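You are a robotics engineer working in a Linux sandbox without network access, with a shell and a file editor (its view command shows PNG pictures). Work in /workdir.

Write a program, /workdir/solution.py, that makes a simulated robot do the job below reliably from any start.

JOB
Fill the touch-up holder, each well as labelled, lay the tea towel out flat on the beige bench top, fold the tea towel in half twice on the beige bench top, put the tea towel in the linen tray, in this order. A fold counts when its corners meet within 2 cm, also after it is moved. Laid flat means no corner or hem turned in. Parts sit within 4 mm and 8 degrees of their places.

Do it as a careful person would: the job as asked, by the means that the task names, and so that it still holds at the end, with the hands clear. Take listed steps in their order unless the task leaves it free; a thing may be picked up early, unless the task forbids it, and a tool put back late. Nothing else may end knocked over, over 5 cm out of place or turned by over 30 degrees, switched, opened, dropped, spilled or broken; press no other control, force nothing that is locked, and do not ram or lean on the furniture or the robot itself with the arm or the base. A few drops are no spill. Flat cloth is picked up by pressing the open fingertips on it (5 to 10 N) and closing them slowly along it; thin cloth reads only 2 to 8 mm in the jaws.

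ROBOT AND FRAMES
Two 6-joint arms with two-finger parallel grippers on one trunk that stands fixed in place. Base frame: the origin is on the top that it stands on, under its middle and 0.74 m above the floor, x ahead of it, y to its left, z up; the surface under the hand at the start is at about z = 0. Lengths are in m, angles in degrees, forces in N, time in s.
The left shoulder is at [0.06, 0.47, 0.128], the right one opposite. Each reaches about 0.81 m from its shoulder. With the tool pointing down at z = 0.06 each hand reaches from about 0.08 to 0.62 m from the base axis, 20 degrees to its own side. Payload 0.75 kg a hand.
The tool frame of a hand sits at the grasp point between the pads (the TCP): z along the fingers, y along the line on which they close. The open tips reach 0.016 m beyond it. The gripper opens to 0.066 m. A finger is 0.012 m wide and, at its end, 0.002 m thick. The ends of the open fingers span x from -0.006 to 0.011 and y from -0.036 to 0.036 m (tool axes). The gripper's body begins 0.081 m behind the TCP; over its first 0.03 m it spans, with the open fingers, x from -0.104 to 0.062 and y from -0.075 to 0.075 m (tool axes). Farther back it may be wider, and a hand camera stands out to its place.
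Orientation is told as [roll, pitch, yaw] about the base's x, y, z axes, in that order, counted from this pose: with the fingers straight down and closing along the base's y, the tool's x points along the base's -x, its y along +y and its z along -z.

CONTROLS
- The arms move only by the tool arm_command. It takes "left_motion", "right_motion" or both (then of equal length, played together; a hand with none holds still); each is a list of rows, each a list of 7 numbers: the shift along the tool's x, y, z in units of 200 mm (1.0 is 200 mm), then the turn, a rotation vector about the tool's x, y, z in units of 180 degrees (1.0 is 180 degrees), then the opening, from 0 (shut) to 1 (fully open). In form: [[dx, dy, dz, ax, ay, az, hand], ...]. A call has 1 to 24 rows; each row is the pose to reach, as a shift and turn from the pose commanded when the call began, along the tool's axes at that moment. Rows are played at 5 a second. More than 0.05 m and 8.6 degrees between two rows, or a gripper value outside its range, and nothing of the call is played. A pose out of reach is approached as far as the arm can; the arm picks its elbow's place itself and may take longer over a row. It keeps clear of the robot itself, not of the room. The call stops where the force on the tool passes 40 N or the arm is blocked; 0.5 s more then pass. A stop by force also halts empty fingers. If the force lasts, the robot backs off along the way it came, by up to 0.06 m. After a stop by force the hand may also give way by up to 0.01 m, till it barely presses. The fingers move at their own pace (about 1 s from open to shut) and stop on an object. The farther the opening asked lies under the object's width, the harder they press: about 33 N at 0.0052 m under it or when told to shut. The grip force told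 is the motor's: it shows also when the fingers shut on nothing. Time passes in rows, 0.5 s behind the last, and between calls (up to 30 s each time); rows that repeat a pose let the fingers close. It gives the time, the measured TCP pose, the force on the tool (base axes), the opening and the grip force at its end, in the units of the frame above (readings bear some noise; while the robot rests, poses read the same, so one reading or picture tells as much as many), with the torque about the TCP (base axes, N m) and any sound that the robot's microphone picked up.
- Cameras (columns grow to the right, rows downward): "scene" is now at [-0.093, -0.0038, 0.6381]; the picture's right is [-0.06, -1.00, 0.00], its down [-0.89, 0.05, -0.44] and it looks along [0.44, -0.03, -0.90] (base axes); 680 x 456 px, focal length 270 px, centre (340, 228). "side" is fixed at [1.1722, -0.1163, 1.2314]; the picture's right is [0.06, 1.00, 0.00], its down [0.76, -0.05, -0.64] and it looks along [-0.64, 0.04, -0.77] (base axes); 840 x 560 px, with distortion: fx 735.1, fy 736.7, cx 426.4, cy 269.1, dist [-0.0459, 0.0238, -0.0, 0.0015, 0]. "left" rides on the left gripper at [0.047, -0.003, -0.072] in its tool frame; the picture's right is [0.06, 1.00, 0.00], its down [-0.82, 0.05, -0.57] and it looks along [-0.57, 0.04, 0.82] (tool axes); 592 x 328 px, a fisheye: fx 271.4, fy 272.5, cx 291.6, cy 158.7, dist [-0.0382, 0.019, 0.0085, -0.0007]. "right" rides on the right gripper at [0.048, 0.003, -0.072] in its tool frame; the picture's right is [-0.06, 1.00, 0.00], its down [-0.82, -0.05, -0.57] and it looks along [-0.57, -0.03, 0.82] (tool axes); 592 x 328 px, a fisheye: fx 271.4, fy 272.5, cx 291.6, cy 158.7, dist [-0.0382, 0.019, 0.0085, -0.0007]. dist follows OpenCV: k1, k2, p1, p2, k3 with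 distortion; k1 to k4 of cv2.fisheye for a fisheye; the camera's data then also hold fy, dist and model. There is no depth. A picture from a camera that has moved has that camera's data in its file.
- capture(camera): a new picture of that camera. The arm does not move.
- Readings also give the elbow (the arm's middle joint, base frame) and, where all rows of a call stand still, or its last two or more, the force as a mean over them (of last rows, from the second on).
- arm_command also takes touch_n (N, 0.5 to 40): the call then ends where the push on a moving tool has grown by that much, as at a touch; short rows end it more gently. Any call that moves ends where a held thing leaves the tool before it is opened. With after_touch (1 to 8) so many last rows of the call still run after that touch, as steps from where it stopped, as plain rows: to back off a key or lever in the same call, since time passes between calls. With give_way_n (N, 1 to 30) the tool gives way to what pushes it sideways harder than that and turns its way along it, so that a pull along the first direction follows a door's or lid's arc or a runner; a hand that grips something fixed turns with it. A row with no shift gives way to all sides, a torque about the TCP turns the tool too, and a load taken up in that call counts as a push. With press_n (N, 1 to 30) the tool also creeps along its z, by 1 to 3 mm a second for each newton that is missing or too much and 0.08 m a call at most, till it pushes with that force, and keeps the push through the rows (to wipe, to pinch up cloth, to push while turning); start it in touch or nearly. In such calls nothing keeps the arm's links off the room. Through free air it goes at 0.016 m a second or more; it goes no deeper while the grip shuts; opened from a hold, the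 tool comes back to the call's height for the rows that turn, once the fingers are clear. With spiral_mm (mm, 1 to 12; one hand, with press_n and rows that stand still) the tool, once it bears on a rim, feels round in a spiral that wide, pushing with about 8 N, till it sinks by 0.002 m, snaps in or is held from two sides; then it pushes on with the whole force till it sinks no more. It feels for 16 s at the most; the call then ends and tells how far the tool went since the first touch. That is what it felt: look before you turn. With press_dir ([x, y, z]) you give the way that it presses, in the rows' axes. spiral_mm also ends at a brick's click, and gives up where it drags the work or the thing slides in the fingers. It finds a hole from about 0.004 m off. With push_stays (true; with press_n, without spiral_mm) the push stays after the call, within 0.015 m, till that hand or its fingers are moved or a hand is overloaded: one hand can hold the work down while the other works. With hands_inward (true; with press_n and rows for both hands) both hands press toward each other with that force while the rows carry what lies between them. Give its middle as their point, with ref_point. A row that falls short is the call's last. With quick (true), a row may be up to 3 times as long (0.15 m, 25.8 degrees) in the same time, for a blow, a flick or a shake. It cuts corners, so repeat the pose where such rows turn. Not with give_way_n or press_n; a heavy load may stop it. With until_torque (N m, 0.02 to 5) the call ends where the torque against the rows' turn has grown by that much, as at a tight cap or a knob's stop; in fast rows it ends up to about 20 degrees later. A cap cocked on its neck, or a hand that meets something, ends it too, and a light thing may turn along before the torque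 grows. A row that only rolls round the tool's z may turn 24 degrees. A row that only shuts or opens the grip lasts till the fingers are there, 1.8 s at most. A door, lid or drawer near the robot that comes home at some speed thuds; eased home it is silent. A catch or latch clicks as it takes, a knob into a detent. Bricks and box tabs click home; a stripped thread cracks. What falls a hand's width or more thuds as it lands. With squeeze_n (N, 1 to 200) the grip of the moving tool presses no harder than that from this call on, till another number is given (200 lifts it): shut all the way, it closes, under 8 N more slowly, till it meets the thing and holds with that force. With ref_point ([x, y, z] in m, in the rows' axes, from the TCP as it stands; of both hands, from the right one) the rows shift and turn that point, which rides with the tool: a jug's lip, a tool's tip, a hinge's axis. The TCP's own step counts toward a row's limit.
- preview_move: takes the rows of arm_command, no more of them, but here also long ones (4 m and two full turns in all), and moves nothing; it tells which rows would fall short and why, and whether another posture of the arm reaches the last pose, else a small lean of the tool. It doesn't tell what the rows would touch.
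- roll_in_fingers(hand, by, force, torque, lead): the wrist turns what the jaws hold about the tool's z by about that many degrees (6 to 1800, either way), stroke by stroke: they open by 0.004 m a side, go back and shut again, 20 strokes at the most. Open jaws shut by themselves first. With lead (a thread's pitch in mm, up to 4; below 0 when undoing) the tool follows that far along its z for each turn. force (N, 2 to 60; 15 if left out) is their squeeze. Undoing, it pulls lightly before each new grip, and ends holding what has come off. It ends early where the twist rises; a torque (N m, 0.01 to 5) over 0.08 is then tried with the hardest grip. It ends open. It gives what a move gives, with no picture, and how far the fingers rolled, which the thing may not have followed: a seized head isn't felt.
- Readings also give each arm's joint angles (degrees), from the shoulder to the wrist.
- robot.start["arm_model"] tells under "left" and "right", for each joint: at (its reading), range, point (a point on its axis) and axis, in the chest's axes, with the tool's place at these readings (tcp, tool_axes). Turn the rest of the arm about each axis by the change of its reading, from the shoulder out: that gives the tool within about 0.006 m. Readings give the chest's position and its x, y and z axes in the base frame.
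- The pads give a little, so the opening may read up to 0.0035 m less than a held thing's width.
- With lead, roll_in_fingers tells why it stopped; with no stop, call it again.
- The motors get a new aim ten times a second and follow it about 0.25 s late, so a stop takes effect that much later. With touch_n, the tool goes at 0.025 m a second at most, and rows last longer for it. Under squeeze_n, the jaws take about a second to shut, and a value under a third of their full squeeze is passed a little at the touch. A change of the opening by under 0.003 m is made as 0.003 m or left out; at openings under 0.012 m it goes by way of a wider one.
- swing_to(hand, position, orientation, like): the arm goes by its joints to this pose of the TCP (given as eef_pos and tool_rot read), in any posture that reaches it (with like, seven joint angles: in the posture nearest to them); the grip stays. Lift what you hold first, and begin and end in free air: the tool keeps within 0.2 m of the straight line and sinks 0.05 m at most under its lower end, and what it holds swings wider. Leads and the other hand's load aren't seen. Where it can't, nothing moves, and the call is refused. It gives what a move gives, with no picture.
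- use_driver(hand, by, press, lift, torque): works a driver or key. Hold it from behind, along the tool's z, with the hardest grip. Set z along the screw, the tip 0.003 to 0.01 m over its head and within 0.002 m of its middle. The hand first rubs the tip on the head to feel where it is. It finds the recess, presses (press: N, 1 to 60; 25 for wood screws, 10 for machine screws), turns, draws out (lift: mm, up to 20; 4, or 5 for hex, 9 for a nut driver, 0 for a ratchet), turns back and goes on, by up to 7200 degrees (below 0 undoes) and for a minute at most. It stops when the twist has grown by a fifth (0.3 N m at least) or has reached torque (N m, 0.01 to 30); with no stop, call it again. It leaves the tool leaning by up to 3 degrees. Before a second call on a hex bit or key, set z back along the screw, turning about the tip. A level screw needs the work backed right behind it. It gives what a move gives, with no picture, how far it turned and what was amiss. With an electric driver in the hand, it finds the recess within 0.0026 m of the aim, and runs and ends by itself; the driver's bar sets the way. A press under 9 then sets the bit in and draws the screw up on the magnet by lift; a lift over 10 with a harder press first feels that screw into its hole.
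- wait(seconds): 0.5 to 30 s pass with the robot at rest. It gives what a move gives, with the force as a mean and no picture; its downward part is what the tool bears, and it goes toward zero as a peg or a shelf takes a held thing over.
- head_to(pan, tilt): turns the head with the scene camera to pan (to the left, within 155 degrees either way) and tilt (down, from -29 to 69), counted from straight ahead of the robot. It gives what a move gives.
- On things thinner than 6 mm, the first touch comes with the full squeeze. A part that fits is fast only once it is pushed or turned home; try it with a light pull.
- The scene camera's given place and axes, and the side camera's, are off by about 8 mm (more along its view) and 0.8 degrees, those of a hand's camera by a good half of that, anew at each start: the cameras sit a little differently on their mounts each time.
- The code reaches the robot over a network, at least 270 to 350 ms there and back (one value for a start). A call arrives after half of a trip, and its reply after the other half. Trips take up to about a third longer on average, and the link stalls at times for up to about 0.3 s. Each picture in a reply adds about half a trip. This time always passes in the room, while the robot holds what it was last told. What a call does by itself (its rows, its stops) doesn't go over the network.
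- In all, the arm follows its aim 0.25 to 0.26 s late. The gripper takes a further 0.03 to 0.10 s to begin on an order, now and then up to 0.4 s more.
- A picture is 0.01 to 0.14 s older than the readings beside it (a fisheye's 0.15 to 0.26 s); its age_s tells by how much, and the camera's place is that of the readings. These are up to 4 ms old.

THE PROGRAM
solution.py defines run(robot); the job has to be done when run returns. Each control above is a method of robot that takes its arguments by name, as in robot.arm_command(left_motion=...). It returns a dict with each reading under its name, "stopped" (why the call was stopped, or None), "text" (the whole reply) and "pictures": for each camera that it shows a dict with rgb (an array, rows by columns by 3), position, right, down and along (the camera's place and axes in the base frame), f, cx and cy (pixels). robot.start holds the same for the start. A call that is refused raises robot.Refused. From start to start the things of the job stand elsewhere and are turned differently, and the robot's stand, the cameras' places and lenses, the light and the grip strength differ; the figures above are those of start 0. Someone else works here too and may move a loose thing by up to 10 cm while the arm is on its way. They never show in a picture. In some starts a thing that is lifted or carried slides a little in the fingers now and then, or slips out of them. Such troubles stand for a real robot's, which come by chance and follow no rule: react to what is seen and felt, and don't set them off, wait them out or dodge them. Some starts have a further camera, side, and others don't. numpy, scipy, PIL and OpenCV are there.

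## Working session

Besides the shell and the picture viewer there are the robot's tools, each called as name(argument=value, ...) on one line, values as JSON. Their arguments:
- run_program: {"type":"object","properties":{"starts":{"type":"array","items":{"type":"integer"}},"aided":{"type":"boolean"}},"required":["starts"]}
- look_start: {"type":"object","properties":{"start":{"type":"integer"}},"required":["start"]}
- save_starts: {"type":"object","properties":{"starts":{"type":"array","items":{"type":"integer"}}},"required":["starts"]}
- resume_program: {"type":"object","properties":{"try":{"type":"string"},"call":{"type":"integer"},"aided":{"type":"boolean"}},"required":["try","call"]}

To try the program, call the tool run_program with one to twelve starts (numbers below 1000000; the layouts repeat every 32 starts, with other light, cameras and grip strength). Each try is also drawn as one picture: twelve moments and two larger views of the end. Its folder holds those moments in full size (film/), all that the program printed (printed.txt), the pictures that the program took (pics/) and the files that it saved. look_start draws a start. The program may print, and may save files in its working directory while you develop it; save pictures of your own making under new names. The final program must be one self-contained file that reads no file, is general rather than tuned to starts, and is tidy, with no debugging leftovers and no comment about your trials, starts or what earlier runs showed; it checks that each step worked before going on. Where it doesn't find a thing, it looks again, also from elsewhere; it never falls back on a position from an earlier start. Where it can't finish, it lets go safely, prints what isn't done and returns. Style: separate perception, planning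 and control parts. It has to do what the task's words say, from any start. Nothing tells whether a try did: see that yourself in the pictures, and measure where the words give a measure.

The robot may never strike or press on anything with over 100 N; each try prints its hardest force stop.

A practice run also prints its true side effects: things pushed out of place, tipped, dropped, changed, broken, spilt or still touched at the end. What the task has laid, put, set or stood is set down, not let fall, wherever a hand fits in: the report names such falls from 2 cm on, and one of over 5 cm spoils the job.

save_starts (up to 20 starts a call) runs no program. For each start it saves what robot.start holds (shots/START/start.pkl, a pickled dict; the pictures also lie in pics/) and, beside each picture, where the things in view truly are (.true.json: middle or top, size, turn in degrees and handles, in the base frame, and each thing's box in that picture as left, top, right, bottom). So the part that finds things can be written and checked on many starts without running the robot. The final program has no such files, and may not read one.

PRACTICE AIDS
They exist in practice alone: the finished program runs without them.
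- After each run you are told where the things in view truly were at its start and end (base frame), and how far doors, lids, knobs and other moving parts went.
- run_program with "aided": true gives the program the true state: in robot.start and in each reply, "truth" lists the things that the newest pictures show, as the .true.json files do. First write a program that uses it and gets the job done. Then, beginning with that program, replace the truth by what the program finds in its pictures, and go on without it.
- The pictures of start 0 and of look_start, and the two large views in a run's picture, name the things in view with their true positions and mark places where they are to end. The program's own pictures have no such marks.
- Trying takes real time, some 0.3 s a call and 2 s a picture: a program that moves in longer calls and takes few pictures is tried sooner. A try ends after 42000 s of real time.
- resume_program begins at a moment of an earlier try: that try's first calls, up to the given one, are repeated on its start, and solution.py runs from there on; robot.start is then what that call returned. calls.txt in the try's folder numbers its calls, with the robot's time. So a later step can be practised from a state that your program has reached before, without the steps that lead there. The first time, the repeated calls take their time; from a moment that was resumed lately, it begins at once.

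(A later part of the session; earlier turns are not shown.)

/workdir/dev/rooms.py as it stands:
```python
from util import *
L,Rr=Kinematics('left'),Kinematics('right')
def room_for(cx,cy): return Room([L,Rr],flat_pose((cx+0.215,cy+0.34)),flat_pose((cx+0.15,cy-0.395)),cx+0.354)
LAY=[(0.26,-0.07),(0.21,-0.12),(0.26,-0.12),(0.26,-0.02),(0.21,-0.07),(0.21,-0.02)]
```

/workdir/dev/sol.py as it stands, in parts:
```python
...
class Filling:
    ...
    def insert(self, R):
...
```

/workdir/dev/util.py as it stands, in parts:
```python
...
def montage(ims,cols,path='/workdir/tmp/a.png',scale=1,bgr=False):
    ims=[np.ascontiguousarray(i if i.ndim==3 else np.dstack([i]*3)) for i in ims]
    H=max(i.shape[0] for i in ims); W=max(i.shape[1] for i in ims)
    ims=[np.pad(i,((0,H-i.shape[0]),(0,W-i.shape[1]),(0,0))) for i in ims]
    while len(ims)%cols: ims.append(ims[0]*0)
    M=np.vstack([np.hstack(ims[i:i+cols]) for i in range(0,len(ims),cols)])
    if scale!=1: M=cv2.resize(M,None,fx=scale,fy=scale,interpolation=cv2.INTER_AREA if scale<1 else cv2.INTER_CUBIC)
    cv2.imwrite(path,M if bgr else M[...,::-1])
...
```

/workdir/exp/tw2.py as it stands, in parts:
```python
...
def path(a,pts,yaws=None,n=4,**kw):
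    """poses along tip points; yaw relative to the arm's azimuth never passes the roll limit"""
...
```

```bash
cd /workdir && cat src/22_see_containers.py src/30_plan.py
```

```text
# ======================================================================================
# Perception: the containers; a container's pose is that of the middle of its bottom
# ======================================================================================

BAND = 1
Fit = namedtuple("Fit", "pose share support")


def profile(kind):
    """Radius and height of the circles between a container's sections; section BAND is its white band."""
    radius, height = kind.radius, kind.height
    cap = 0.58 * radius if kind.bottle else radius - 0.0002
    return [(radius - 0.0005, 0.0), (radius, height - 0.048), (radius, height - 0.025),
            (radius - 0.0003, height - 0.024), (cap, height - 0.016), (cap, height - 0.0017)]


def container_parts(kind, pose):
    rings = [placed(pose, ring(radius, z, 24)) for radius, z in profile(kind)]
    return [np.vstack(pair) for pair in zip(rings, rings[1:])]


def middle_of(kind, pose):
    return placed(pose, 0.5 * kind.height * UP)


def stands(pose):
    return pose.R[2, 2] > 0.9


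def lying_pose(kind, middle, toward):
    """A container on its side, its cap pointing along the heading toward."""
    R = about_z(toward) @ about_y(np.pi / 2)
    return Pose(middle - 0.5 * kind.height * R[:, 2], R)


def is_white(kind):
    return min(kind.colour) > 160


def coloured_like(view, kind):
    """An image of how well each pixel fits the container's colour; the towel's blue is more cyan."""
    blue, violet = blue_tint(view.colour)
    return likeness(view.colour, kind.colour, kind.hue_tolerance, *kind.light) * ((blue < 0.06) | (violet > 0.51))


def section_map(view, kind, pose):
    """For each pixel, which of the container's sections would show there; -1 beside it."""
    parts = container_parts(kind, pose)
    eye = relative(pose, view.pose).p[2]
    heights = np.array([z for _, z in profile(kind)])
    sections = np.full(view.blocked.shape, -1)
    for i in np.argsort(-np.maximum(heights[:-1] - eye, eye - heights[1:])):
        sections[view.outline_of(parts[i]) > 0] = i
    return sections


def edge_pixels(view, points, onward):
    """Pixel positions of edge points, and the normals to the left of the edges' way."""
    uv = view.project(points)
    return uv, left_of(unit(view.project(onward) - uv))


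def container_edges(view, kind, pose, with_band=False):
    """Points, in its own frame, round the container's coloured area, and for each a point further on."""
    eye = relative(pose, view.pose).p
    circles = profile(kind)
    points, onward = [], []
    for radius, z in circles[:3] + circles[3:4] * kind.bottle + circles[-1:]:
        points.append(ring(radius, z, 40))
        onward.append(points[-1] @ about_z(0.02))
    for (r0, z0), (r1, z1) in zip(circles, circles[1:]):
        if abs(r0 - r1) < 0.001 < z1 - z0 and length(eye[:2]) > 1.2 * r0:
            for side in (-1, 1):
                out = direction(heading(eye) + side * np.arccos(r0 / length(eye[:2])))
                z = np.arange(z0 + 0.002, z1 - 0.001, 0.003)
                points.append(at(np.tile(min(r0, r1) * out, (len(z), 1)), z))
                onward.append(points[-1] + 0.0005 * UP)
    points, onward = np.vstack(points), np.vstack(onward)
    uv, normals = edge_pixels(view, placed(pose, points), placed(pose, onward))
    sections = section_map(view, kind, pose)
    band = (sections == BAND) & (not is_white(kind))

    def drop_in(area):
        area = area.astype(np.float32)
        return view.sample(area, uv - 1.5 * normals) - view.sample(area, uv + 1.5 * normals)

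    drop = drop_in((sections >= 0) & ~band)
    if with_band:
        drop = np.where((points[:, 2] >= circles[BAND][1]) & (np.abs(drop) <= 0.7), drop_in(band), drop)
    keep = np.abs(drop) > 0.7
    return points[keep], (points + np.sign(drop)[:, None] * (onward - points))[keep]


def outline_scores(view, fit, kind, pose, turns, shifts, pivot):
    """How well the colour image fit bears out the container at each turn about a pivot and each shift."""
    points, onward = container_edges(view, kind, pose)
    if len(points) < 12:
        return np.zeros((len(turns), len(shifts)))
    reach = max(1.6, 0.002 * view.focal[0] / length(middle_of(kind, pose) - view.pose.p))
    smooth = cv2.GaussianBlur(fit, (0, 0), 0.3 * reach)
    scores = []
    for vector in turns:
        turned = pivoted(pose, pivot, np.append(np.zeros(3), vector))
        _, normals = edge_pixels(view, placed(turned, points), placed(turned, onward))
        uv = view.project(placed(turned, points) + shifts[:, None])
        inside, outside = uv - reach * normals, uv + reach * normals
        seen = view.sees(inside)
        contrast = view.sample(smooth, inside) * (1.25 - view.sample(smooth, outside)) / 1.25
        scores.append((contrast * seen).sum(axis=1) / (0.7 * seen.sum(axis=1) + 0.3 * len(points)))
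    return np.array(scores)


def search_near(view, fit, kind, pose, reach, step):
    """The best place for the container within reach along the bench, and its score."""
    shifts = at(Chart.around((0, 0), reach, step).places.reshape(-1, 2), 0.0)
    scores = outline_scores(view, fit, kind, pose, np.zeros((1, 3)), shifts, pose.p)[0]
    return Pose(pose.p + shifts[scores.argmax()], pose.R), scores.max()


def fit_container(view, kind, pose, axes, pivot, spread):
    """The pose that lines the container's outline up with the picture, the share of it that fits and its extent.

    spread says how far the pose may be off: three shifts along the given axes, three turns about them.
    """
    points, onward = container_edges(view, kind, pose, with_band=True)
    if len(points) < 12:
        return Fit(pose, 0.0, 0)

    def moved(x):
        return pivoted(pose, pivot, np.append(axes @ x[:3], axes @ x[3:]))

    def edges(x):
        return edge_pixels(view, placed(moved(x), points), placed(moved(x), onward))

    x, fits = fit_edges(view, np.sqrt(view.colour), edges, spread, (2.5, 1.5, 1.0, 1.0), 0.25)
    DEV['edges'] = (edges(x)[0], fits)  # dev
    uv = edges(x)[0]
    spacing = 0.003 * view.focal[0] / length(middle_of(kind, pose) - view.pose.p)
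    crowding = np.maximum(1 - length(uv[fits, None] - uv[fits]) / spacing, 0).sum(axis=1)
    return Fit(moved(x), fits.sum() / max(view.sees(uv).sum(), 0.4 * len(points)), (1 / crowding).sum())


def colour_seeds(view, fit, kind, free):
    """Pixels in the middle of the best patches of the container's colour over free parts of the bench."""
    rows, cols = np.mgrid[:fit.shape[0]:2, :fit.shape[1]:2]
    uv = np.stack([cols, rows], -1)
    spots = view.on_level(uv, 0.6 * kind.height)
    if not free(spots).any():
        return []
    size = kind.radius * view.focal[0] / np.median(length(spots - view.pose.p)[free(spots)], axis=None)
    fit = fit * (view.blocked == 0)
    patch = (cv2.GaussianBlur(fit, (0, 0), 0.6 * size) - cv2.GaussianBlur(fit, (0, 0), 2.0 * size))[rows, cols]
    patch *= free(spots)
    peaks = (patch == ndimage.maximum_filter(patch, int(size) + 1)) & (patch > 0.1)
    return uv[peaks][np.argsort(-patch[peaks])[:6]]


def container_candidates(view, kind, free, level, fallen):
    """Scores and poses for the container at each patch of its colour: standing, and lying if it may have fallen."""
    fit = coloured_like(view, kind)
    for seed in colour_seeds(view, fit, kind, free):
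        guesses = [(flat_pose(view.on_level(seed, level + z), z=level), 0.018)
                   for z in np.arange(kind.height - 0.008, 0.0, -0.03)]
        if fallen:
            guesses += [(lying_pose(kind, view.on_level(seed, level + kind.radius), toward), 0.5 * kind.height)
                        for toward in np.radians(np.arange(0, 360, 12))]
        rough = [search_near(view, fit, kind, guess, reach, 0.003) for guess, reach in guesses]
        for pose, _ in sorted(rough, key=lambda found: -found[1])[:4]:
            pose, score = search_near(view, fit, kind, pose, 0.004, 0.001)
            if free(middle_of(kind, pose)):
                yield score * (1.0 if stands(pose) else 0.85), kind, pose


def best_candidates(candidates):
    """The pose and the score of each kind; no two get the same place, and a white one may be another's band."""
    found = {}
    for score, kind, pose in sorted(candidates, key=lambda each: -each[0] * (0.7 if is_white(each[1]) else 1.0)):
        taken = any(length((middle_of(kind, pose) - middle_of(other, there))[:2]) < 0.8 * (kind.radius + other.radius)
                    for other, (there, _) in found.items())
        if score > 0.3 and kind not in found and not taken:
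            found[kind] = (pose, score)
    return found


def refine_resting(view, kind, pose):
    """A finer fit of a container that stands or lies at about this pose."""
    spin = 1e-6 if stands(pose) else 0.1
    fit = fit_container(view, kind, pose, np.eye(3), middle_of(kind, pose), [0.003, 0.003, 0.001, 0.003, 0.003, spin])
    R = about_z(turn_between(pose.R, fit.pose.R)[2]) @ pose.R
    return fit._replace(pose=Pose(at(fit.pose.p, pose.p[2]), R))


def ribbing(view, kind, pose):
    """How ribbed a lying container looks where its cap should be."""
    round_it = heading(relative(pose, view.pose).p) + np.radians(np.arange(-50, 51))
    points = np.array([at(kind.radius * direction(round_it), kind.height - z) for z in np.arange(0.004, 0.012, 0.001)])
    light = view.sample(view.colour, view.project(placed(pose, points))).mean(axis=(0, 2))
    return np.median(np.abs(ndimage.gaussian_filter1d(light, 3.0, order=2)))


def right_way_round(view, kind, pose):
    """The pose of a container; one that lies and is as white as its band is told end from end by its cap."""
    if stands(pose) or not is_white(kind):
        return pose
    reverse = lying_pose(kind, middle_of(kind, pose), heading(-pose.R[:, 2]))
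    log('  ribs', ribbing(view, kind, pose), ribbing(view, kind, reverse))  # dev
    return max(pose, reverse, key=lambda each: ribbing(view, kind, each))


def find_held(view, kind, tool, held):
    """The container's pose in the tool frame, starting from where it last was; None if it does not show.

    It is expected to have stayed or to have slid downward; a turn in the fingers needs clear evidence.
    """
    def fitted(pose):
        return fit_container(view, kind, pose, tool.R, tool.p, [0.002, 0.001, 0.003, 0.008, 0.015, 1e-6])

    def worth(fit):
        moved = relative(expected, fit.pose)
        return fit.support * fit.share ** 0.5 / (1 + 3 * np.arccos(min(moved.R[2, 2], 1.0)) + 15 * length(moved.p))

    dump('held', dict(view=view_state(view), kind=kind.name, tool=tuple(tool), held=tuple(held), gap=DEV['rig'].left.gap, truth=DEV['truth'].get(kind.name))) if DEV['robot'] else 0  # dev
    expected = compose(tool, held)
    nudges = box((0.0, -0.0015, 0.0015), (0.0, -0.0015, 0.0015), (0.0,)) @ tool.R.T
    fits = [fitted(Pose(expected.p + nudge, expected.R)) for nudge in nudges]
    aside = tool.R[:, 1] * (relative(tool, max(fits, key=worth).pose).p[1] - held.p[1])
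    fits += [fitted(Pose(expected.p + aside - slide * UP, expected.R)) for slide in np.arange(-0.009, 0.028, 0.003)]
    turns = np.radians(np.arange(-30, 31, 4))[:, None] * tool.R[:, 1]
    shifts = aside + box(np.arange(-0.008, 0.0081, 0.001), [0.0], np.arange(-0.012, 0.0301, 0.002)) @ tool.R.T
    scores = outline_scores(view, coloured_like(view, kind), kind, expected, turns, shifts, tool.p)
    fits += [fitted(pivoted(expected, tool.p, np.append(shifts[row.argmax()], vector)))
             for row, vector in zip(scores, turns)]
    best = max(fits, key=worth)
    log('  held', kind.name, '%.2f %.0f' % best[1:], (relative(tool, best.pose).p * 1000).round(1), 'moved', (relative(expected, best.pose).p * 1000).round(1), np.degrees(turn_between(held.R, relative(tool, best.pose).R)).round(1))  # dev
    return relative(tool, best.pose) if best.share > 0.5 else None


def seat_in(holder, kind):
    return compose(holder, flat_pose(WELLS[kind], z=WELL_FLOOR))


def holder_in_overview(view, seated=()):
    """The holder's pose in a picture of the head camera, or None; seated are the kinds that stand in it."""
    holder, score = search_holder(view, (0.3, 0.15), 0.35, np.radians(np.arange(0, 360, 4)), 0.006)
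    log('holder search', holder.p, np.degrees(heading(holder.R[:, 0])), score)  # dev
    view = copy.copy(view)
    view.blocked = view.blocked.copy()
    block(view, [part for kind in seated for part in container_parts(kind, seat_in(holder, kind))], margin=1)
    camera = camera_against_holder(view, holder, [0.008] * 3 + [0.01, 0.01, 0.05], (3, 2, 1.5, 1), share=0.6)
    return None if camera is None else holder_seen_from(view, camera)


# ======================================================================================
# Planning: where to look from, and how to take and set the containers
# ======================================================================================

SAFE_HEIGHT = 0.17
CAMERA_PLACE = np.array([0.0475, 0.0, -0.072])
CLEAR_SIGHT = unit([-0.35, 0.0, 0.94])


def parking_pose(kinematics):
    return Pose(np.array([0.31, kinematics.shoulder[1] * 1.03, 0.25]), pointing_down(0.0))


def looking_at(point, R, distance):
    """The tool pose from which the hand camera sees a point ahead of the fingertips."""
    return Pose(point - R @ (CAMERA_PLACE + distance * CLEAR_SIGHT), R)


def calibration_poses(kinematics, point, count):
    """Tool poses in varied postures from which a point is seen from above, as near as the arm can get."""
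    def good(pose):
        sight = unit(placed(pose, CAMERA_PLACE) - point)
        return pose.p[2] > SAFE_HEIGHT and sight[2] > 0.56 and kinematics.margin(pose) > 0.05

    toward = kinematics.azimuth(point)
    poses = []
    for yaw, lean, aside in np.radians([(0, 0, 0), (60, 0, 0), (25, 25, 70), (0, -22, 0), (-25, 25, -70), (-60, 0, 0),
                                        (0, 33, 0), (-50, 38, 0), (-85, 48, 0), (-20, 35, -20), (20, 35, 15),
                                        (50, 38, 0), (85, 48, 0), (0, 28, 0)]):
        R = pointing_down(toward + yaw, lean, toward + aside)
        poses += itertools.islice(filter(good, (looking_at(point, R, far) for far in np.arange(0.24, 0.55, 0.01))), 1)
    return poses[:count]


def arc(kinematics, start, goal, pieces=6, roll_delay=1.0):
    """Poses from start to goal along which the joints and the height change evenly; the roll may lag or lead."""
    first, last = kinematics.inverse(start), kinematics.inverse(goal)
    powers = np.array([1, 1, 1, 1, 1, roll_delay])
    return [raised(kinematics.forward(first + t ** powers * (last - first)), start.p[2] + t * (goal.p[2] - start.p[2]))
            for t in np.linspace(0, 1, pieces + 1)[1:-1]] + [goal]


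def raised(pose, z):
    return Pose(at(pose.p, z), pose.R)


def skin(corners, spacing=0.008):
    """Points on the faces of a box-like solid with these eight corners."""
    grid = corners.reshape(2, 2, 2, 3)
    shares = [np.linspace(0, 1, int(length(np.diff(grid, axis=axis)).max() / spacing) + 2) for axis in range(3)]
    mesh = box(*shares)
    mesh = mesh[((mesh == 0) | (mesh == 1)).any(axis=1)]
    u, v, w = (np.stack([1 - share, share], axis=1) for share in mesh.T)
    return np.einsum("ni,nj,nk,ijkd->nd", u, v, w, grid)


@functools.lru_cache(maxsize=64)
def hand_skin(gap):
    return np.vstack([skin(part, 0.007) for part in finger_parts(gap)] + [skin(part, 0.014) for part in hand_parts()])


class Obstacles:
    """Upright columns and the holder, which a hand has to keep clear of."""

    def __init__(self, arms, holder, containers):
        self.holder = holder
        columns = [(0.0, 0.0, POST_RADIUS, 1.0), (0.0, 0.0, 0.06, 0.06)]
        for kinematics in arms:
            columns += [(*kinematics.shoulder[:2], *size) for size in ((FOOT_RADIUS, 0.09), (0.06, 0.18))]
        for kind, pose in containers.items():
            if stands(pose):
                columns += [(*pose.p[:2], radius, pose.p[2] + z + 0.002) for radius, z in profile(kind)[3::2]]
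            else:
                along = placed(pose, np.linspace(0.1, 0.9, 5)[:, None] * kind.height * UP)
                columns += [(x, y, kind.radius + 0.003, z + kind.radius) for x, y, z in along]
        self.columns = np.array(columns)

    def clearance(self, points):
        """The least distance of the points from any obstacle; below zero where they are inside one."""
        def distance(aside, above):
            return np.hypot(np.maximum(aside, 0), np.maximum(above, 0)) + np.minimum(np.maximum(aside, above), 0)

        columns = self.columns[length(self.columns[:, :2] - points[:, :2].mean(axis=0)) < 0.32]
        gaps = distance(length(points[:, None, :2] - columns[:, :2]) - columns[:, 2], points[:, 2:] - columns[:, 3])
        local = (points - self.holder.p) @ self.holder.R
        from_holder = distance((np.abs(local[:, :2]) - HOLDER_HALF).max(axis=1), local[:, 2] - HOLDER_TOP + 0.008)
        return min(gaps.min(initial=1.0), from_holder.min())


Grasp = namedtuple("Grasp", "pose gap clearance cost")
PAD_MIDDLE = np.array([0.003, 0.0, 0.0])
ENOUGH_CLEARANCE = 0.012
YAWS = np.radians(np.arange(-160, 161, 10))


def grip_height(kind):
    """As low as the well allows for a short container, and on the body for a bottle."""
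    return max(0.047, kind.height - (0.042 if kind.bottle else 0.020))


def best_hand_pose(kinematics, obstacles, options, gap):
    """Of poses with their costs, the reachable one that leaves the hand the most room for its cost."""
    points = hand_skin(gap)
    best = None
    for pose, cost in sorted(options, key=lambda option: option[1]):
        if best and cost >= best.cost:
            break
        if min(kinematics.margin(pose), kinematics.margin(raised(pose, SAFE_HEIGHT + 0.015))) > 0.03:
            clearance = min(obstacles.clearance(placed(pose, points)), 4 * placed(pose, points)[:, 2].min())
            cost += max(ENOUGH_CLEARANCE - clearance, 0.0) + 3 * max(-clearance, 0.0)
            if best is None or cost < best.cost:
                best = Grasp(pose, gap, clearance, cost)
    return best


def tool_for(held, bottom, R):
    """The tool pose near orientation R that holds the container upright with its bottom at a point."""
    axis = R @ held.R[:, 2]
    upright = turn(unit(np.cross(axis, UP)) * np.arccos(np.clip(axis[2], -1, 1))) @ R
    return Pose(bottom - upright @ held.p, upright)


def plan_setting(kinematics, obstacles, kind, held, bottom):
    """How to stand a held container at a point and let go of it."""
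    azimuth = kinematics.azimuth(bottom)
    options = [(tool_for(held, bottom, pointing_down(azimuth + yaw)), 0.002 * abs(yaw)) for yaw in YAWS]
    return best_hand_pose(kinematics, obstacles, options, 2 * kind.radius + 0.009)


def plan_grasp(kinematics, obstacles, kind, container, seat):
    """How to take a standing container from above, with a lean that also suits its seat."""
    point = placed(container, grip_height(kind) * UP)
    azimuth = kinematics.azimuth(point)
    options = []
    for lean in np.radians([0, 10, -10, 20, -20]):
        poses = [Pose(point - R @ PAD_MIDDLE, R) for R in (pointing_down(azimuth + yaw, lean) for yaw in YAWS)]
        setting = plan_setting(kinematics, obstacles, kind, relative(poses[0], container), seat.p)
        if setting is not None:
            cost = 0.012 * abs(lean) + setting.cost
            options += [(pose, cost + 0.001 * abs(yaw)) for pose, yaw in zip(poses, YAWS)]
    return best_hand_pose(kinematics, obstacles, options, min(FULL_GAP, 2 * kind.radius + 0.016))


def free_spot(kinematics, obstacles):
    """A place on the bench, handy for the arm, with room round it."""
    spots = Chart((0.22, 0.14), (0.34, 0.46), 0.02).places.reshape(-1, 2)
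    room = [min(obstacles.clearance(at([spot], 0.01)), 0.09) for spot in spots]
    return at(spots[np.argmax(room - 0.1 * np.abs(length(spots - kinematics.shoulder[:2]) - 0.3))], 0.0)


def plan_righting(kinematics, obstacles, kind, container):
    """How to take a lying container: leaning, so that it can be stood up, or else from straight above."""
    toward_bottom, spot = heading(-container.R[:, 2]), free_spot(kinematics, obstacles)
    gap = min(FULL_GAP, 2 * kind.radius + 0.013)

    def grasp_at(height, lean, flip):
        point, R = placed(container, height * UP), pointing_down(toward_bottom + flip, lean, toward_bottom)
        pose = Pose(point - R @ PAD_MIDDLE, R)
        lowest = placed(pose, hand_skin(gap))[:, 2].min() - (point[2] - kind.radius)
        return moved(pose, max(0.004 - lowest, 0.0) * UP)

    options = [(grasp_at(share * kind.height, 0.0, flip), 0.015 + 0.01 * abs(share - 0.5))
               for share, flip in box(np.arange(0.2, 0.75, 0.1), (0.0, np.pi))]
    for lean, flip in box(np.radians([30, 40, 50]), (0.0, np.pi)):
        pose = grasp_at(min(grip_height(kind), kind.height - 0.016), lean, flip)
        setting = plan_setting(kinematics, obstacles, kind, relative(pose, container), spot)
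        if setting is not None and setting.clearance > 0.008 and pose.p[2] < container.p[2] + 0.01:
            options.append((pose, setting.cost))
    return best_hand_pose(kinematics, obstacles, options, gap)


def plan_setting_aside(kinematics, obstacles, kind, held):
    """How to leave a held container on the bench: standing, or else lying crosswise to the arm."""
    spot = free_spot(kinematics, obstacles)
    if abs(held.R[2, 2]) > 0.3:
        return plan_setting(kinematics, obstacles, kind, held, spot)
    lying = lying_pose(kind, at(spot, kind.radius), kinematics.azimuth(spot) + np.pi / 2)
    tool = compose(lying, relative(held, flat_pose((0.0, 0.0))))
    rolls = (turn(lying.R[:, 2] * angle) for angle in np.radians(np.arange(0, 360, 5)))
    tool = min((Pose(lying.p + R @ (tool.p - lying.p), R @ tool.R) for R in rolls), key=lambda pose: pose.R[2, 2])
    return best_hand_pose(kinematics, obstacles, [(tool, 0.0)], 2 * kind.radius + 0.012)


def plan_crossing(kinematics, obstacles, points, start, goal):
    """A route up from start and across to above goal, as low as the points of the hand and its load allow."""
    def route_at(z, roll_delay):
        top = raised(start, max(z, start.p[2]))
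        return [top] + arc(kinematics, top, raised(goal, z), 24, roll_delay)

    def room(route):
        return min(0.022, *(obstacles.clearance(placed(pose, points)) for pose in route))

    highest = max(0.22, goal.p[2])
    roll_delay = max((1.0, 4.0, 0.25), key=lambda delay: room(route_at(highest, delay)))
    best = room(route_at(highest, roll_delay))
    routes = (route_at(z, roll_delay) for z in np.append(np.arange(goal.p[2], highest, 0.01), highest))
    return next(route for route in routes if room(route) > best - 0.002)[::2]
```

```bash
cd /workdir && sed -n 58,100p runs/098_start63/log.txt | cut -c1-150 | grep -v "as much as"; python3 - <<'EOF'
import sys,glob,cv2,numpy as np
sys.path.insert(0,'/workdir/dev')
from util import montage
ims=[]
P='/workdir/runs/098_start63/pics/'
for n in ['053_scene','071_left','077_left','081_left','114_left','229_scene','237_scene']:
    im=cv2.imread(P+n+'.png')
    if 'scene' in n: im=cv2.resize(im[60:224,130:426],None,fx=2,fy=2,interpolation=cv2.INTER_CUBIC)
    im=cv2.resize(im,(466,258)); cv2.putText(im,n,(3,14),0,0.5,(0,0,255),1); ims.append(im)
fs=sorted(glob.glob('/workdir/runs/098_start72/pics/*.png'))
fs=[f for f in fs if 255<=int(f.split('/')[-1][:3])<=270]
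for f in fs[-5:]:
    im=cv2.imread(f); n=f.split('/')[-1]
    if 'scene' in n: im=cv2.resize(im[90:254,100:396],None,fx=2,fy=2,interpolation=cv2.INTER_CUBIC)
    im=cv2.resize(im,(466,258)); cv2.putText(im,'72 '+n,(3,14),0,0.5,(0,0,255),1); ims.append(im)
montage(ims,3,bgr=True)
EOF
```

```text
[43 73] survey cleaner bottle [0.2988 0.4692 0.    ] 0.60 stands
[43 73] survey primer pot [0.2094 0.351  0.    ] 0.54 stands
[43 73] survey cavity paint pot [0.2029 0.2807 0.    ] 0.57 stands
[45 79]   near polish jar [0.1974 0.0555 0.    ] 0.95 0.84 True stands
[45 79] TAKE polish jar [0.1984 0.0526 0.047 ] clearance 0.068 [  0.   0. -72.]
[48 84]   over [-0.3196 -1.0985  0.    ] 0.95 0.74
[50 87]   at grasp [ 0.0294  0.1155 -0.3718]
[53 91]   held polish jar 0.79 36 [ 2.4 -1.1 46.2] moved [-0.9 -1.   0.1] [-0.  -0.1 -0. ]
[55 96]   held polish jar 0.76 37 [ 2.9 -1.4 46.1] moved [-0.4  0.4  0.2] [0.2 0.7 0. ]
[55 96]   holder fit [-0.8  1.   1.6] [-0.1   0.05 -0.05] fits 184 of 204 hold 86.8
[57 99]   held polish jar 0.70 32 [ 3.2 -1.5 45.4] moved [-0.2  0.3  0.7] [ 0.2  0.2 -0. ]
[57 99]   holder fit [-0.7  0.3  0.4] [ 0.08 -0.02  0.05] fits 192 of 212 hold 74.6
[57 99]   line [-2.5  2.5 12.4]
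[58 102]   line [-0.1 -0.7  4.6]
[59 104]   down [  0.6  -1.1 -21.9] [ 0.3 -0.6  0.9]
[62 108]   seated 0.86 0.62
[65 113]   near grease pot [0.0543 0.0953 0.    ] 0.79 0.69 True stands
[65 113] TAKE grease pot [0.0514 0.0943 0.047 ] clearance 0.012 [  -0.   -0. -161.]
[69 121]   over [-1.5628  1.9054  0.    ] 0.83 0.83
[71 125]   at grasp [0.2719 0.224  0.2441]
[74 128]   held grease pot 0.69 25 [ 2.4 -1.6 46.9] moved [-0.9  1.4 -0.5] [ 0.1 -0.1 -0. ]
[76 133]   held grease pot 0.84 26 [ 1.9 -1.4 47.3] moved [-0.3 -0.4 -0.4] [-0.1  0.8 -0. ]
[76 133]   holder fit [ 1.1  0.2 -1.6] [-0.    0.    0.06] fits 153 of 168 hold 59.7
[78 136]   held grease pot 0.71 25 [ 2.  -1.4 47.4] moved [ 0.1  0.  -0.1] [-0.1  0.4 -0. ]
[78 136]   holder fit [-0.3  0.4 -0.4] [-0.01  0.02 -0.06] fits 144 of 152 hold 56.1
[78 136]   line [-1.9  2.8 -0.2]
[79 140]   line [-0.9 -0.5  0.4]
[80 142]   line [0.2 1.2 4.5]
[81 144]   down [  1.3  -0.9 -20.2] [-1.3  1.2  2.5]
[82 146]   on down [  1.2  -1.  -20.2] [-6.5  4.4 -0.4]
[83 147]   on down [  1.3  -1.  -21.1] [-6.4  3.3 -1.2]
[86 151]   seated 0.92 0.60
[89 155]   near sanding paste pot [0.2836 0.2532 0.    ] 0.89 0.70 True stands
[89 155]   near brush tube [0.2981 0.1625 0.    ] 0.79 0.91 True stands
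[89 155]   near thinner bottle [0.2454 0.1918 0.    ] 0.60 0.85 True stands
[89 155]   near cavity paint pot [0.202  0.2797 0.    ] 0.83 0.80 True stands
[89 155] TAKE sanding paste pot [0.2844 0.2503 0.047 ] clearance 0.019 [  0.   0. -74.]
[92 160]   over [-0.4982 -1.296   0.    ] 0.76 0.78
[94 164]   at grasp [-1.4206  1.4916  0.3589]
[97 167]   held sanding paste pot 0.86 38 [ 0.7 -1.1 48.9] moved [-1.  -0.7 -2.5] [-0.2  0.1 -0. ]
```

View /workdir/tmp/a.png

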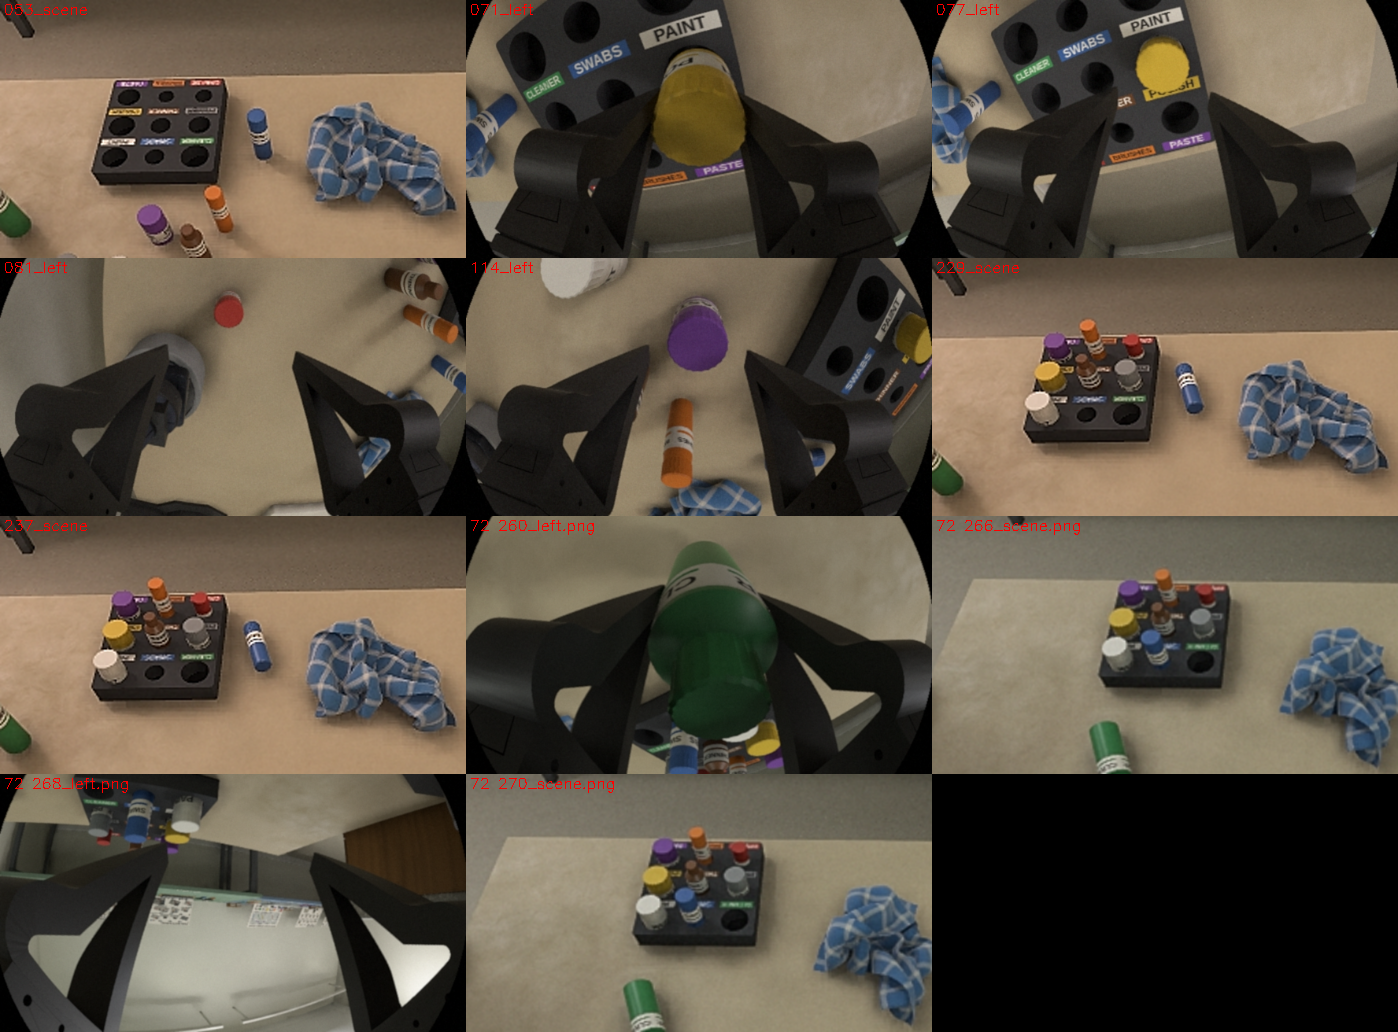

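```bash
cd /workdir && python3 - <<'EOF'
import sys,glob,cv2,numpy as np,pickle
sys.path.insert(0,'/workdir/dev')
from util import montage
ims=[]
P='/workdir/runs/098_start63/pics/'
for n in [124,133,147,153,156,169,178,192,201,204,207,213,215,217,224,227]:
    im=cv2.imread(P+'%03d_left.png'%n)
    im=cv2.resize(im,(350,194)); cv2.putText(im,str(n),(3,14),0,0.5,(0,0,255),1); ims.append(im)
montage(ims,4,bgr=True)
EOF
sed -n 157,176p runs/098_start63/log.txt | cut -c1-150; sed -n 220,232p runs/098_start63/calls.txt | cut -c1-200; ls runs/098_start63/film
```

```text
[169 285]   seated 0.66 0.30
[172 289]   near brush tube [0.2979 0.1624 0.    ] 0.66 0.81 True stands
[172 289] TAKE brush tube [0.2998 0.16   0.065 ] clearance 0.062 [  0.   0. -52.]
[175 293]   over [ 0.331  -0.6438  0.    ] 0.67 0.87
[177 297]   at grasp [-0.0355  0.9845  2.9093]
[180 300]   held brush tube 0.92 32 [ 1.3 -1.6 68.4] moved [-0.7 -1.7 -0.8] [ 0.3 -0.1 -0. ]
[182 304]   held brush tube 0.87 34 [ 1.9 -1.7 68.5] moved [-0.5  0.4 -0.1] [-0.1  0.6 -0. ]
[182 304]   holder fit [ 0.  -0.8 -0.1] [ 0.06 -0.03  0.  ] fits 99 of 120 hold 40.7
[184 307]   held brush tube 0.81 33 [ 1.7 -1.5 68.5] moved [ 0.2 -0.1  0. ] [ 0.1 -0.2  0. ]
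[184 307]   holder fit [-1.   0.6 -0.4] [ 0.03 -0.    0.03] fits 72 of 95 hold 27.0
[184 307]   line [-1.6  2.3  5.2]
[185 310]   line [1.1 0.4 8.7]
[186 313]   line [ 0.6 -0.6  8.6]
[187 315]    stopped: stopped in row 1 (left hand): the force on the tool changed by as much as was asked; the commanded pose now lies on the row's li
[187 315]   down [  0.5  -1.2 -24.9] [ 0.1 -0.2  1. ]
[190 319]   seated 0.60 0.42
[193 323]   near swab tube [0.4353 0.123  0.    ] 0.42 0.37 True stands
[193 323] TROUBLE the swab tube is not where it was {'name': 'swab tube', 'centre': [0.474, 0.124, 0.014], 'size': [0.027, 0.027, 0.085], 'yaw': 106.0
[195 326] holder search [0.06  0.426 0.   ] 0.0 0.3771533668041229
[195 326]   holder fit [-1.4 -3.9 -2.6] [-0.02 -0.03 -1.02] fits 9 of 200 hold 3.0
220 381.1 s arm_command
221 381.4 s capture
222 384.4 s arm_command
223 385.5 s swing_to
224 385.9 s capture
225 390.0 s arm_command
226 390.4 s capture
227 394.0 s arm_command
228 394.4 s capture
229 399.9 s arm_command
230 400.2 s capture
231 404.8 s arm_command
232 405.1 s capture
00_0s.png
01_33s.png
02_71s.png
03_91s.png
04_133s.png
05_192s.png
06_269s.png
07_349s.png
08_420s.png
09_470s.png
10_504s.png
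11_530s.png
```

View /workdir/tmp/a.png

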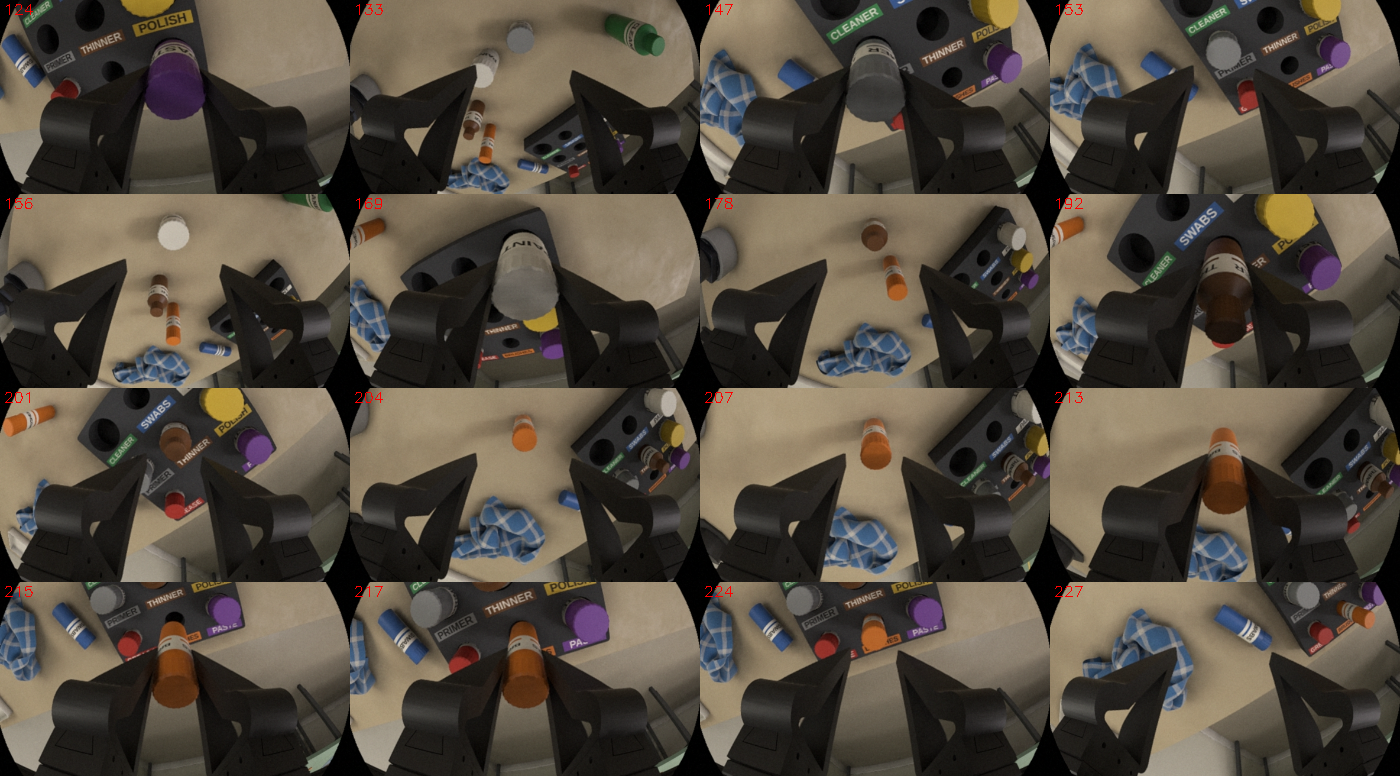

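```bash
cd /workdir && python3 - <<'EOF'
import sys,glob,cv2,numpy as np,pickle
sys.path.insert(0,'/workdir/dev')
from util import montage
ims=[]
P='/workdir/runs/098_start63/'
for n in ['pics/081_left','pics/095_left','pics/097_left','film/03_91s','film/04_133s','pics/231_left','pics/235_left','pics/267_left','pics/282_left']:
    im=cv2.imread(P+n+'.png')
    im=cv2.resize(im,(466,258)); cv2.putText(im,str(n),(3,14),0,0.5,(0,0,255),1); ims.append(im)
montage(ims,3,bgr=True)
EOF
cat dev/fake.py | head -80
```

```text
from rooms import *
import sol
class Fake:
    class Refused(Exception): pass
    def __init__(s,poses):
        s.k=dict(left=L,right=Rr); s.p=dict(zip(s.k,poses)); s.g=dict(left=0.002,right=0.002); s.start=s.reply(); s.n=0
    def reply(s):
        r=dict(stopped=None)
        for a,k in s.k.items():
            p=s.p[a]; r.update({a+'_eef_pos':p.p,a+'_tool_rot':Rotation.from_matrix(p.R@FINGERS_DOWN).as_euler('xyz',degrees=True),a+'_joint angles':k.to_readings(k.inverse(p)),a+'_finger_gap':s.g[a],a+'_contact_force':[0,0,8],a+'_ft_torque':[0,0,0]})
        return r
    def arm_command(s,**kw):
        json.dumps(kw)
        for a in s.k:
            rows=kw.get(a+'_motion')
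            if rows:
                b=q=s.p[a]
                for r in rows:
                    n=compose(b,Pose(np.array(r[:3])*0.2,turn(np.array(r[3:6])*np.pi))); assert length(n.p-q.p)<0.05 and length(turn_between(q.R,n.R))<np.radians(8.6); q=n
                s.p[a]=q; s.g[a]=max(0.002,r[6]*FULL_GAP); print(a,len(rows),tip_of(q).round(3),q.R[:,2].round(2),round(s.g[a],3))
        return s.reply()
    def swing_to(s,**kw): json.dumps(kw); return s.reply()
if __name__=='__main__':
    room=room_for(0.21,-0.12)
    ps=[reaching(k,np.array([0.492,room.lane+side*0.181,0.038]),pointing_down(side*np.pi/4-side*np.pi/2)) for k,side in ((L,1),(Rr,-1))]
    rig=Rig(Fake(ps)); DEV['robot']=None; h=ClothHands(rig); h.room=room
    h.spill_corners({arm: plan_release(room, Hand(arm.kinematics, arm.pose), unit(FORWARD + side * LEFTWARD)) for arm, side in zip(rig.arms, (1, -1))})
    h.park(*rig.arms)
```

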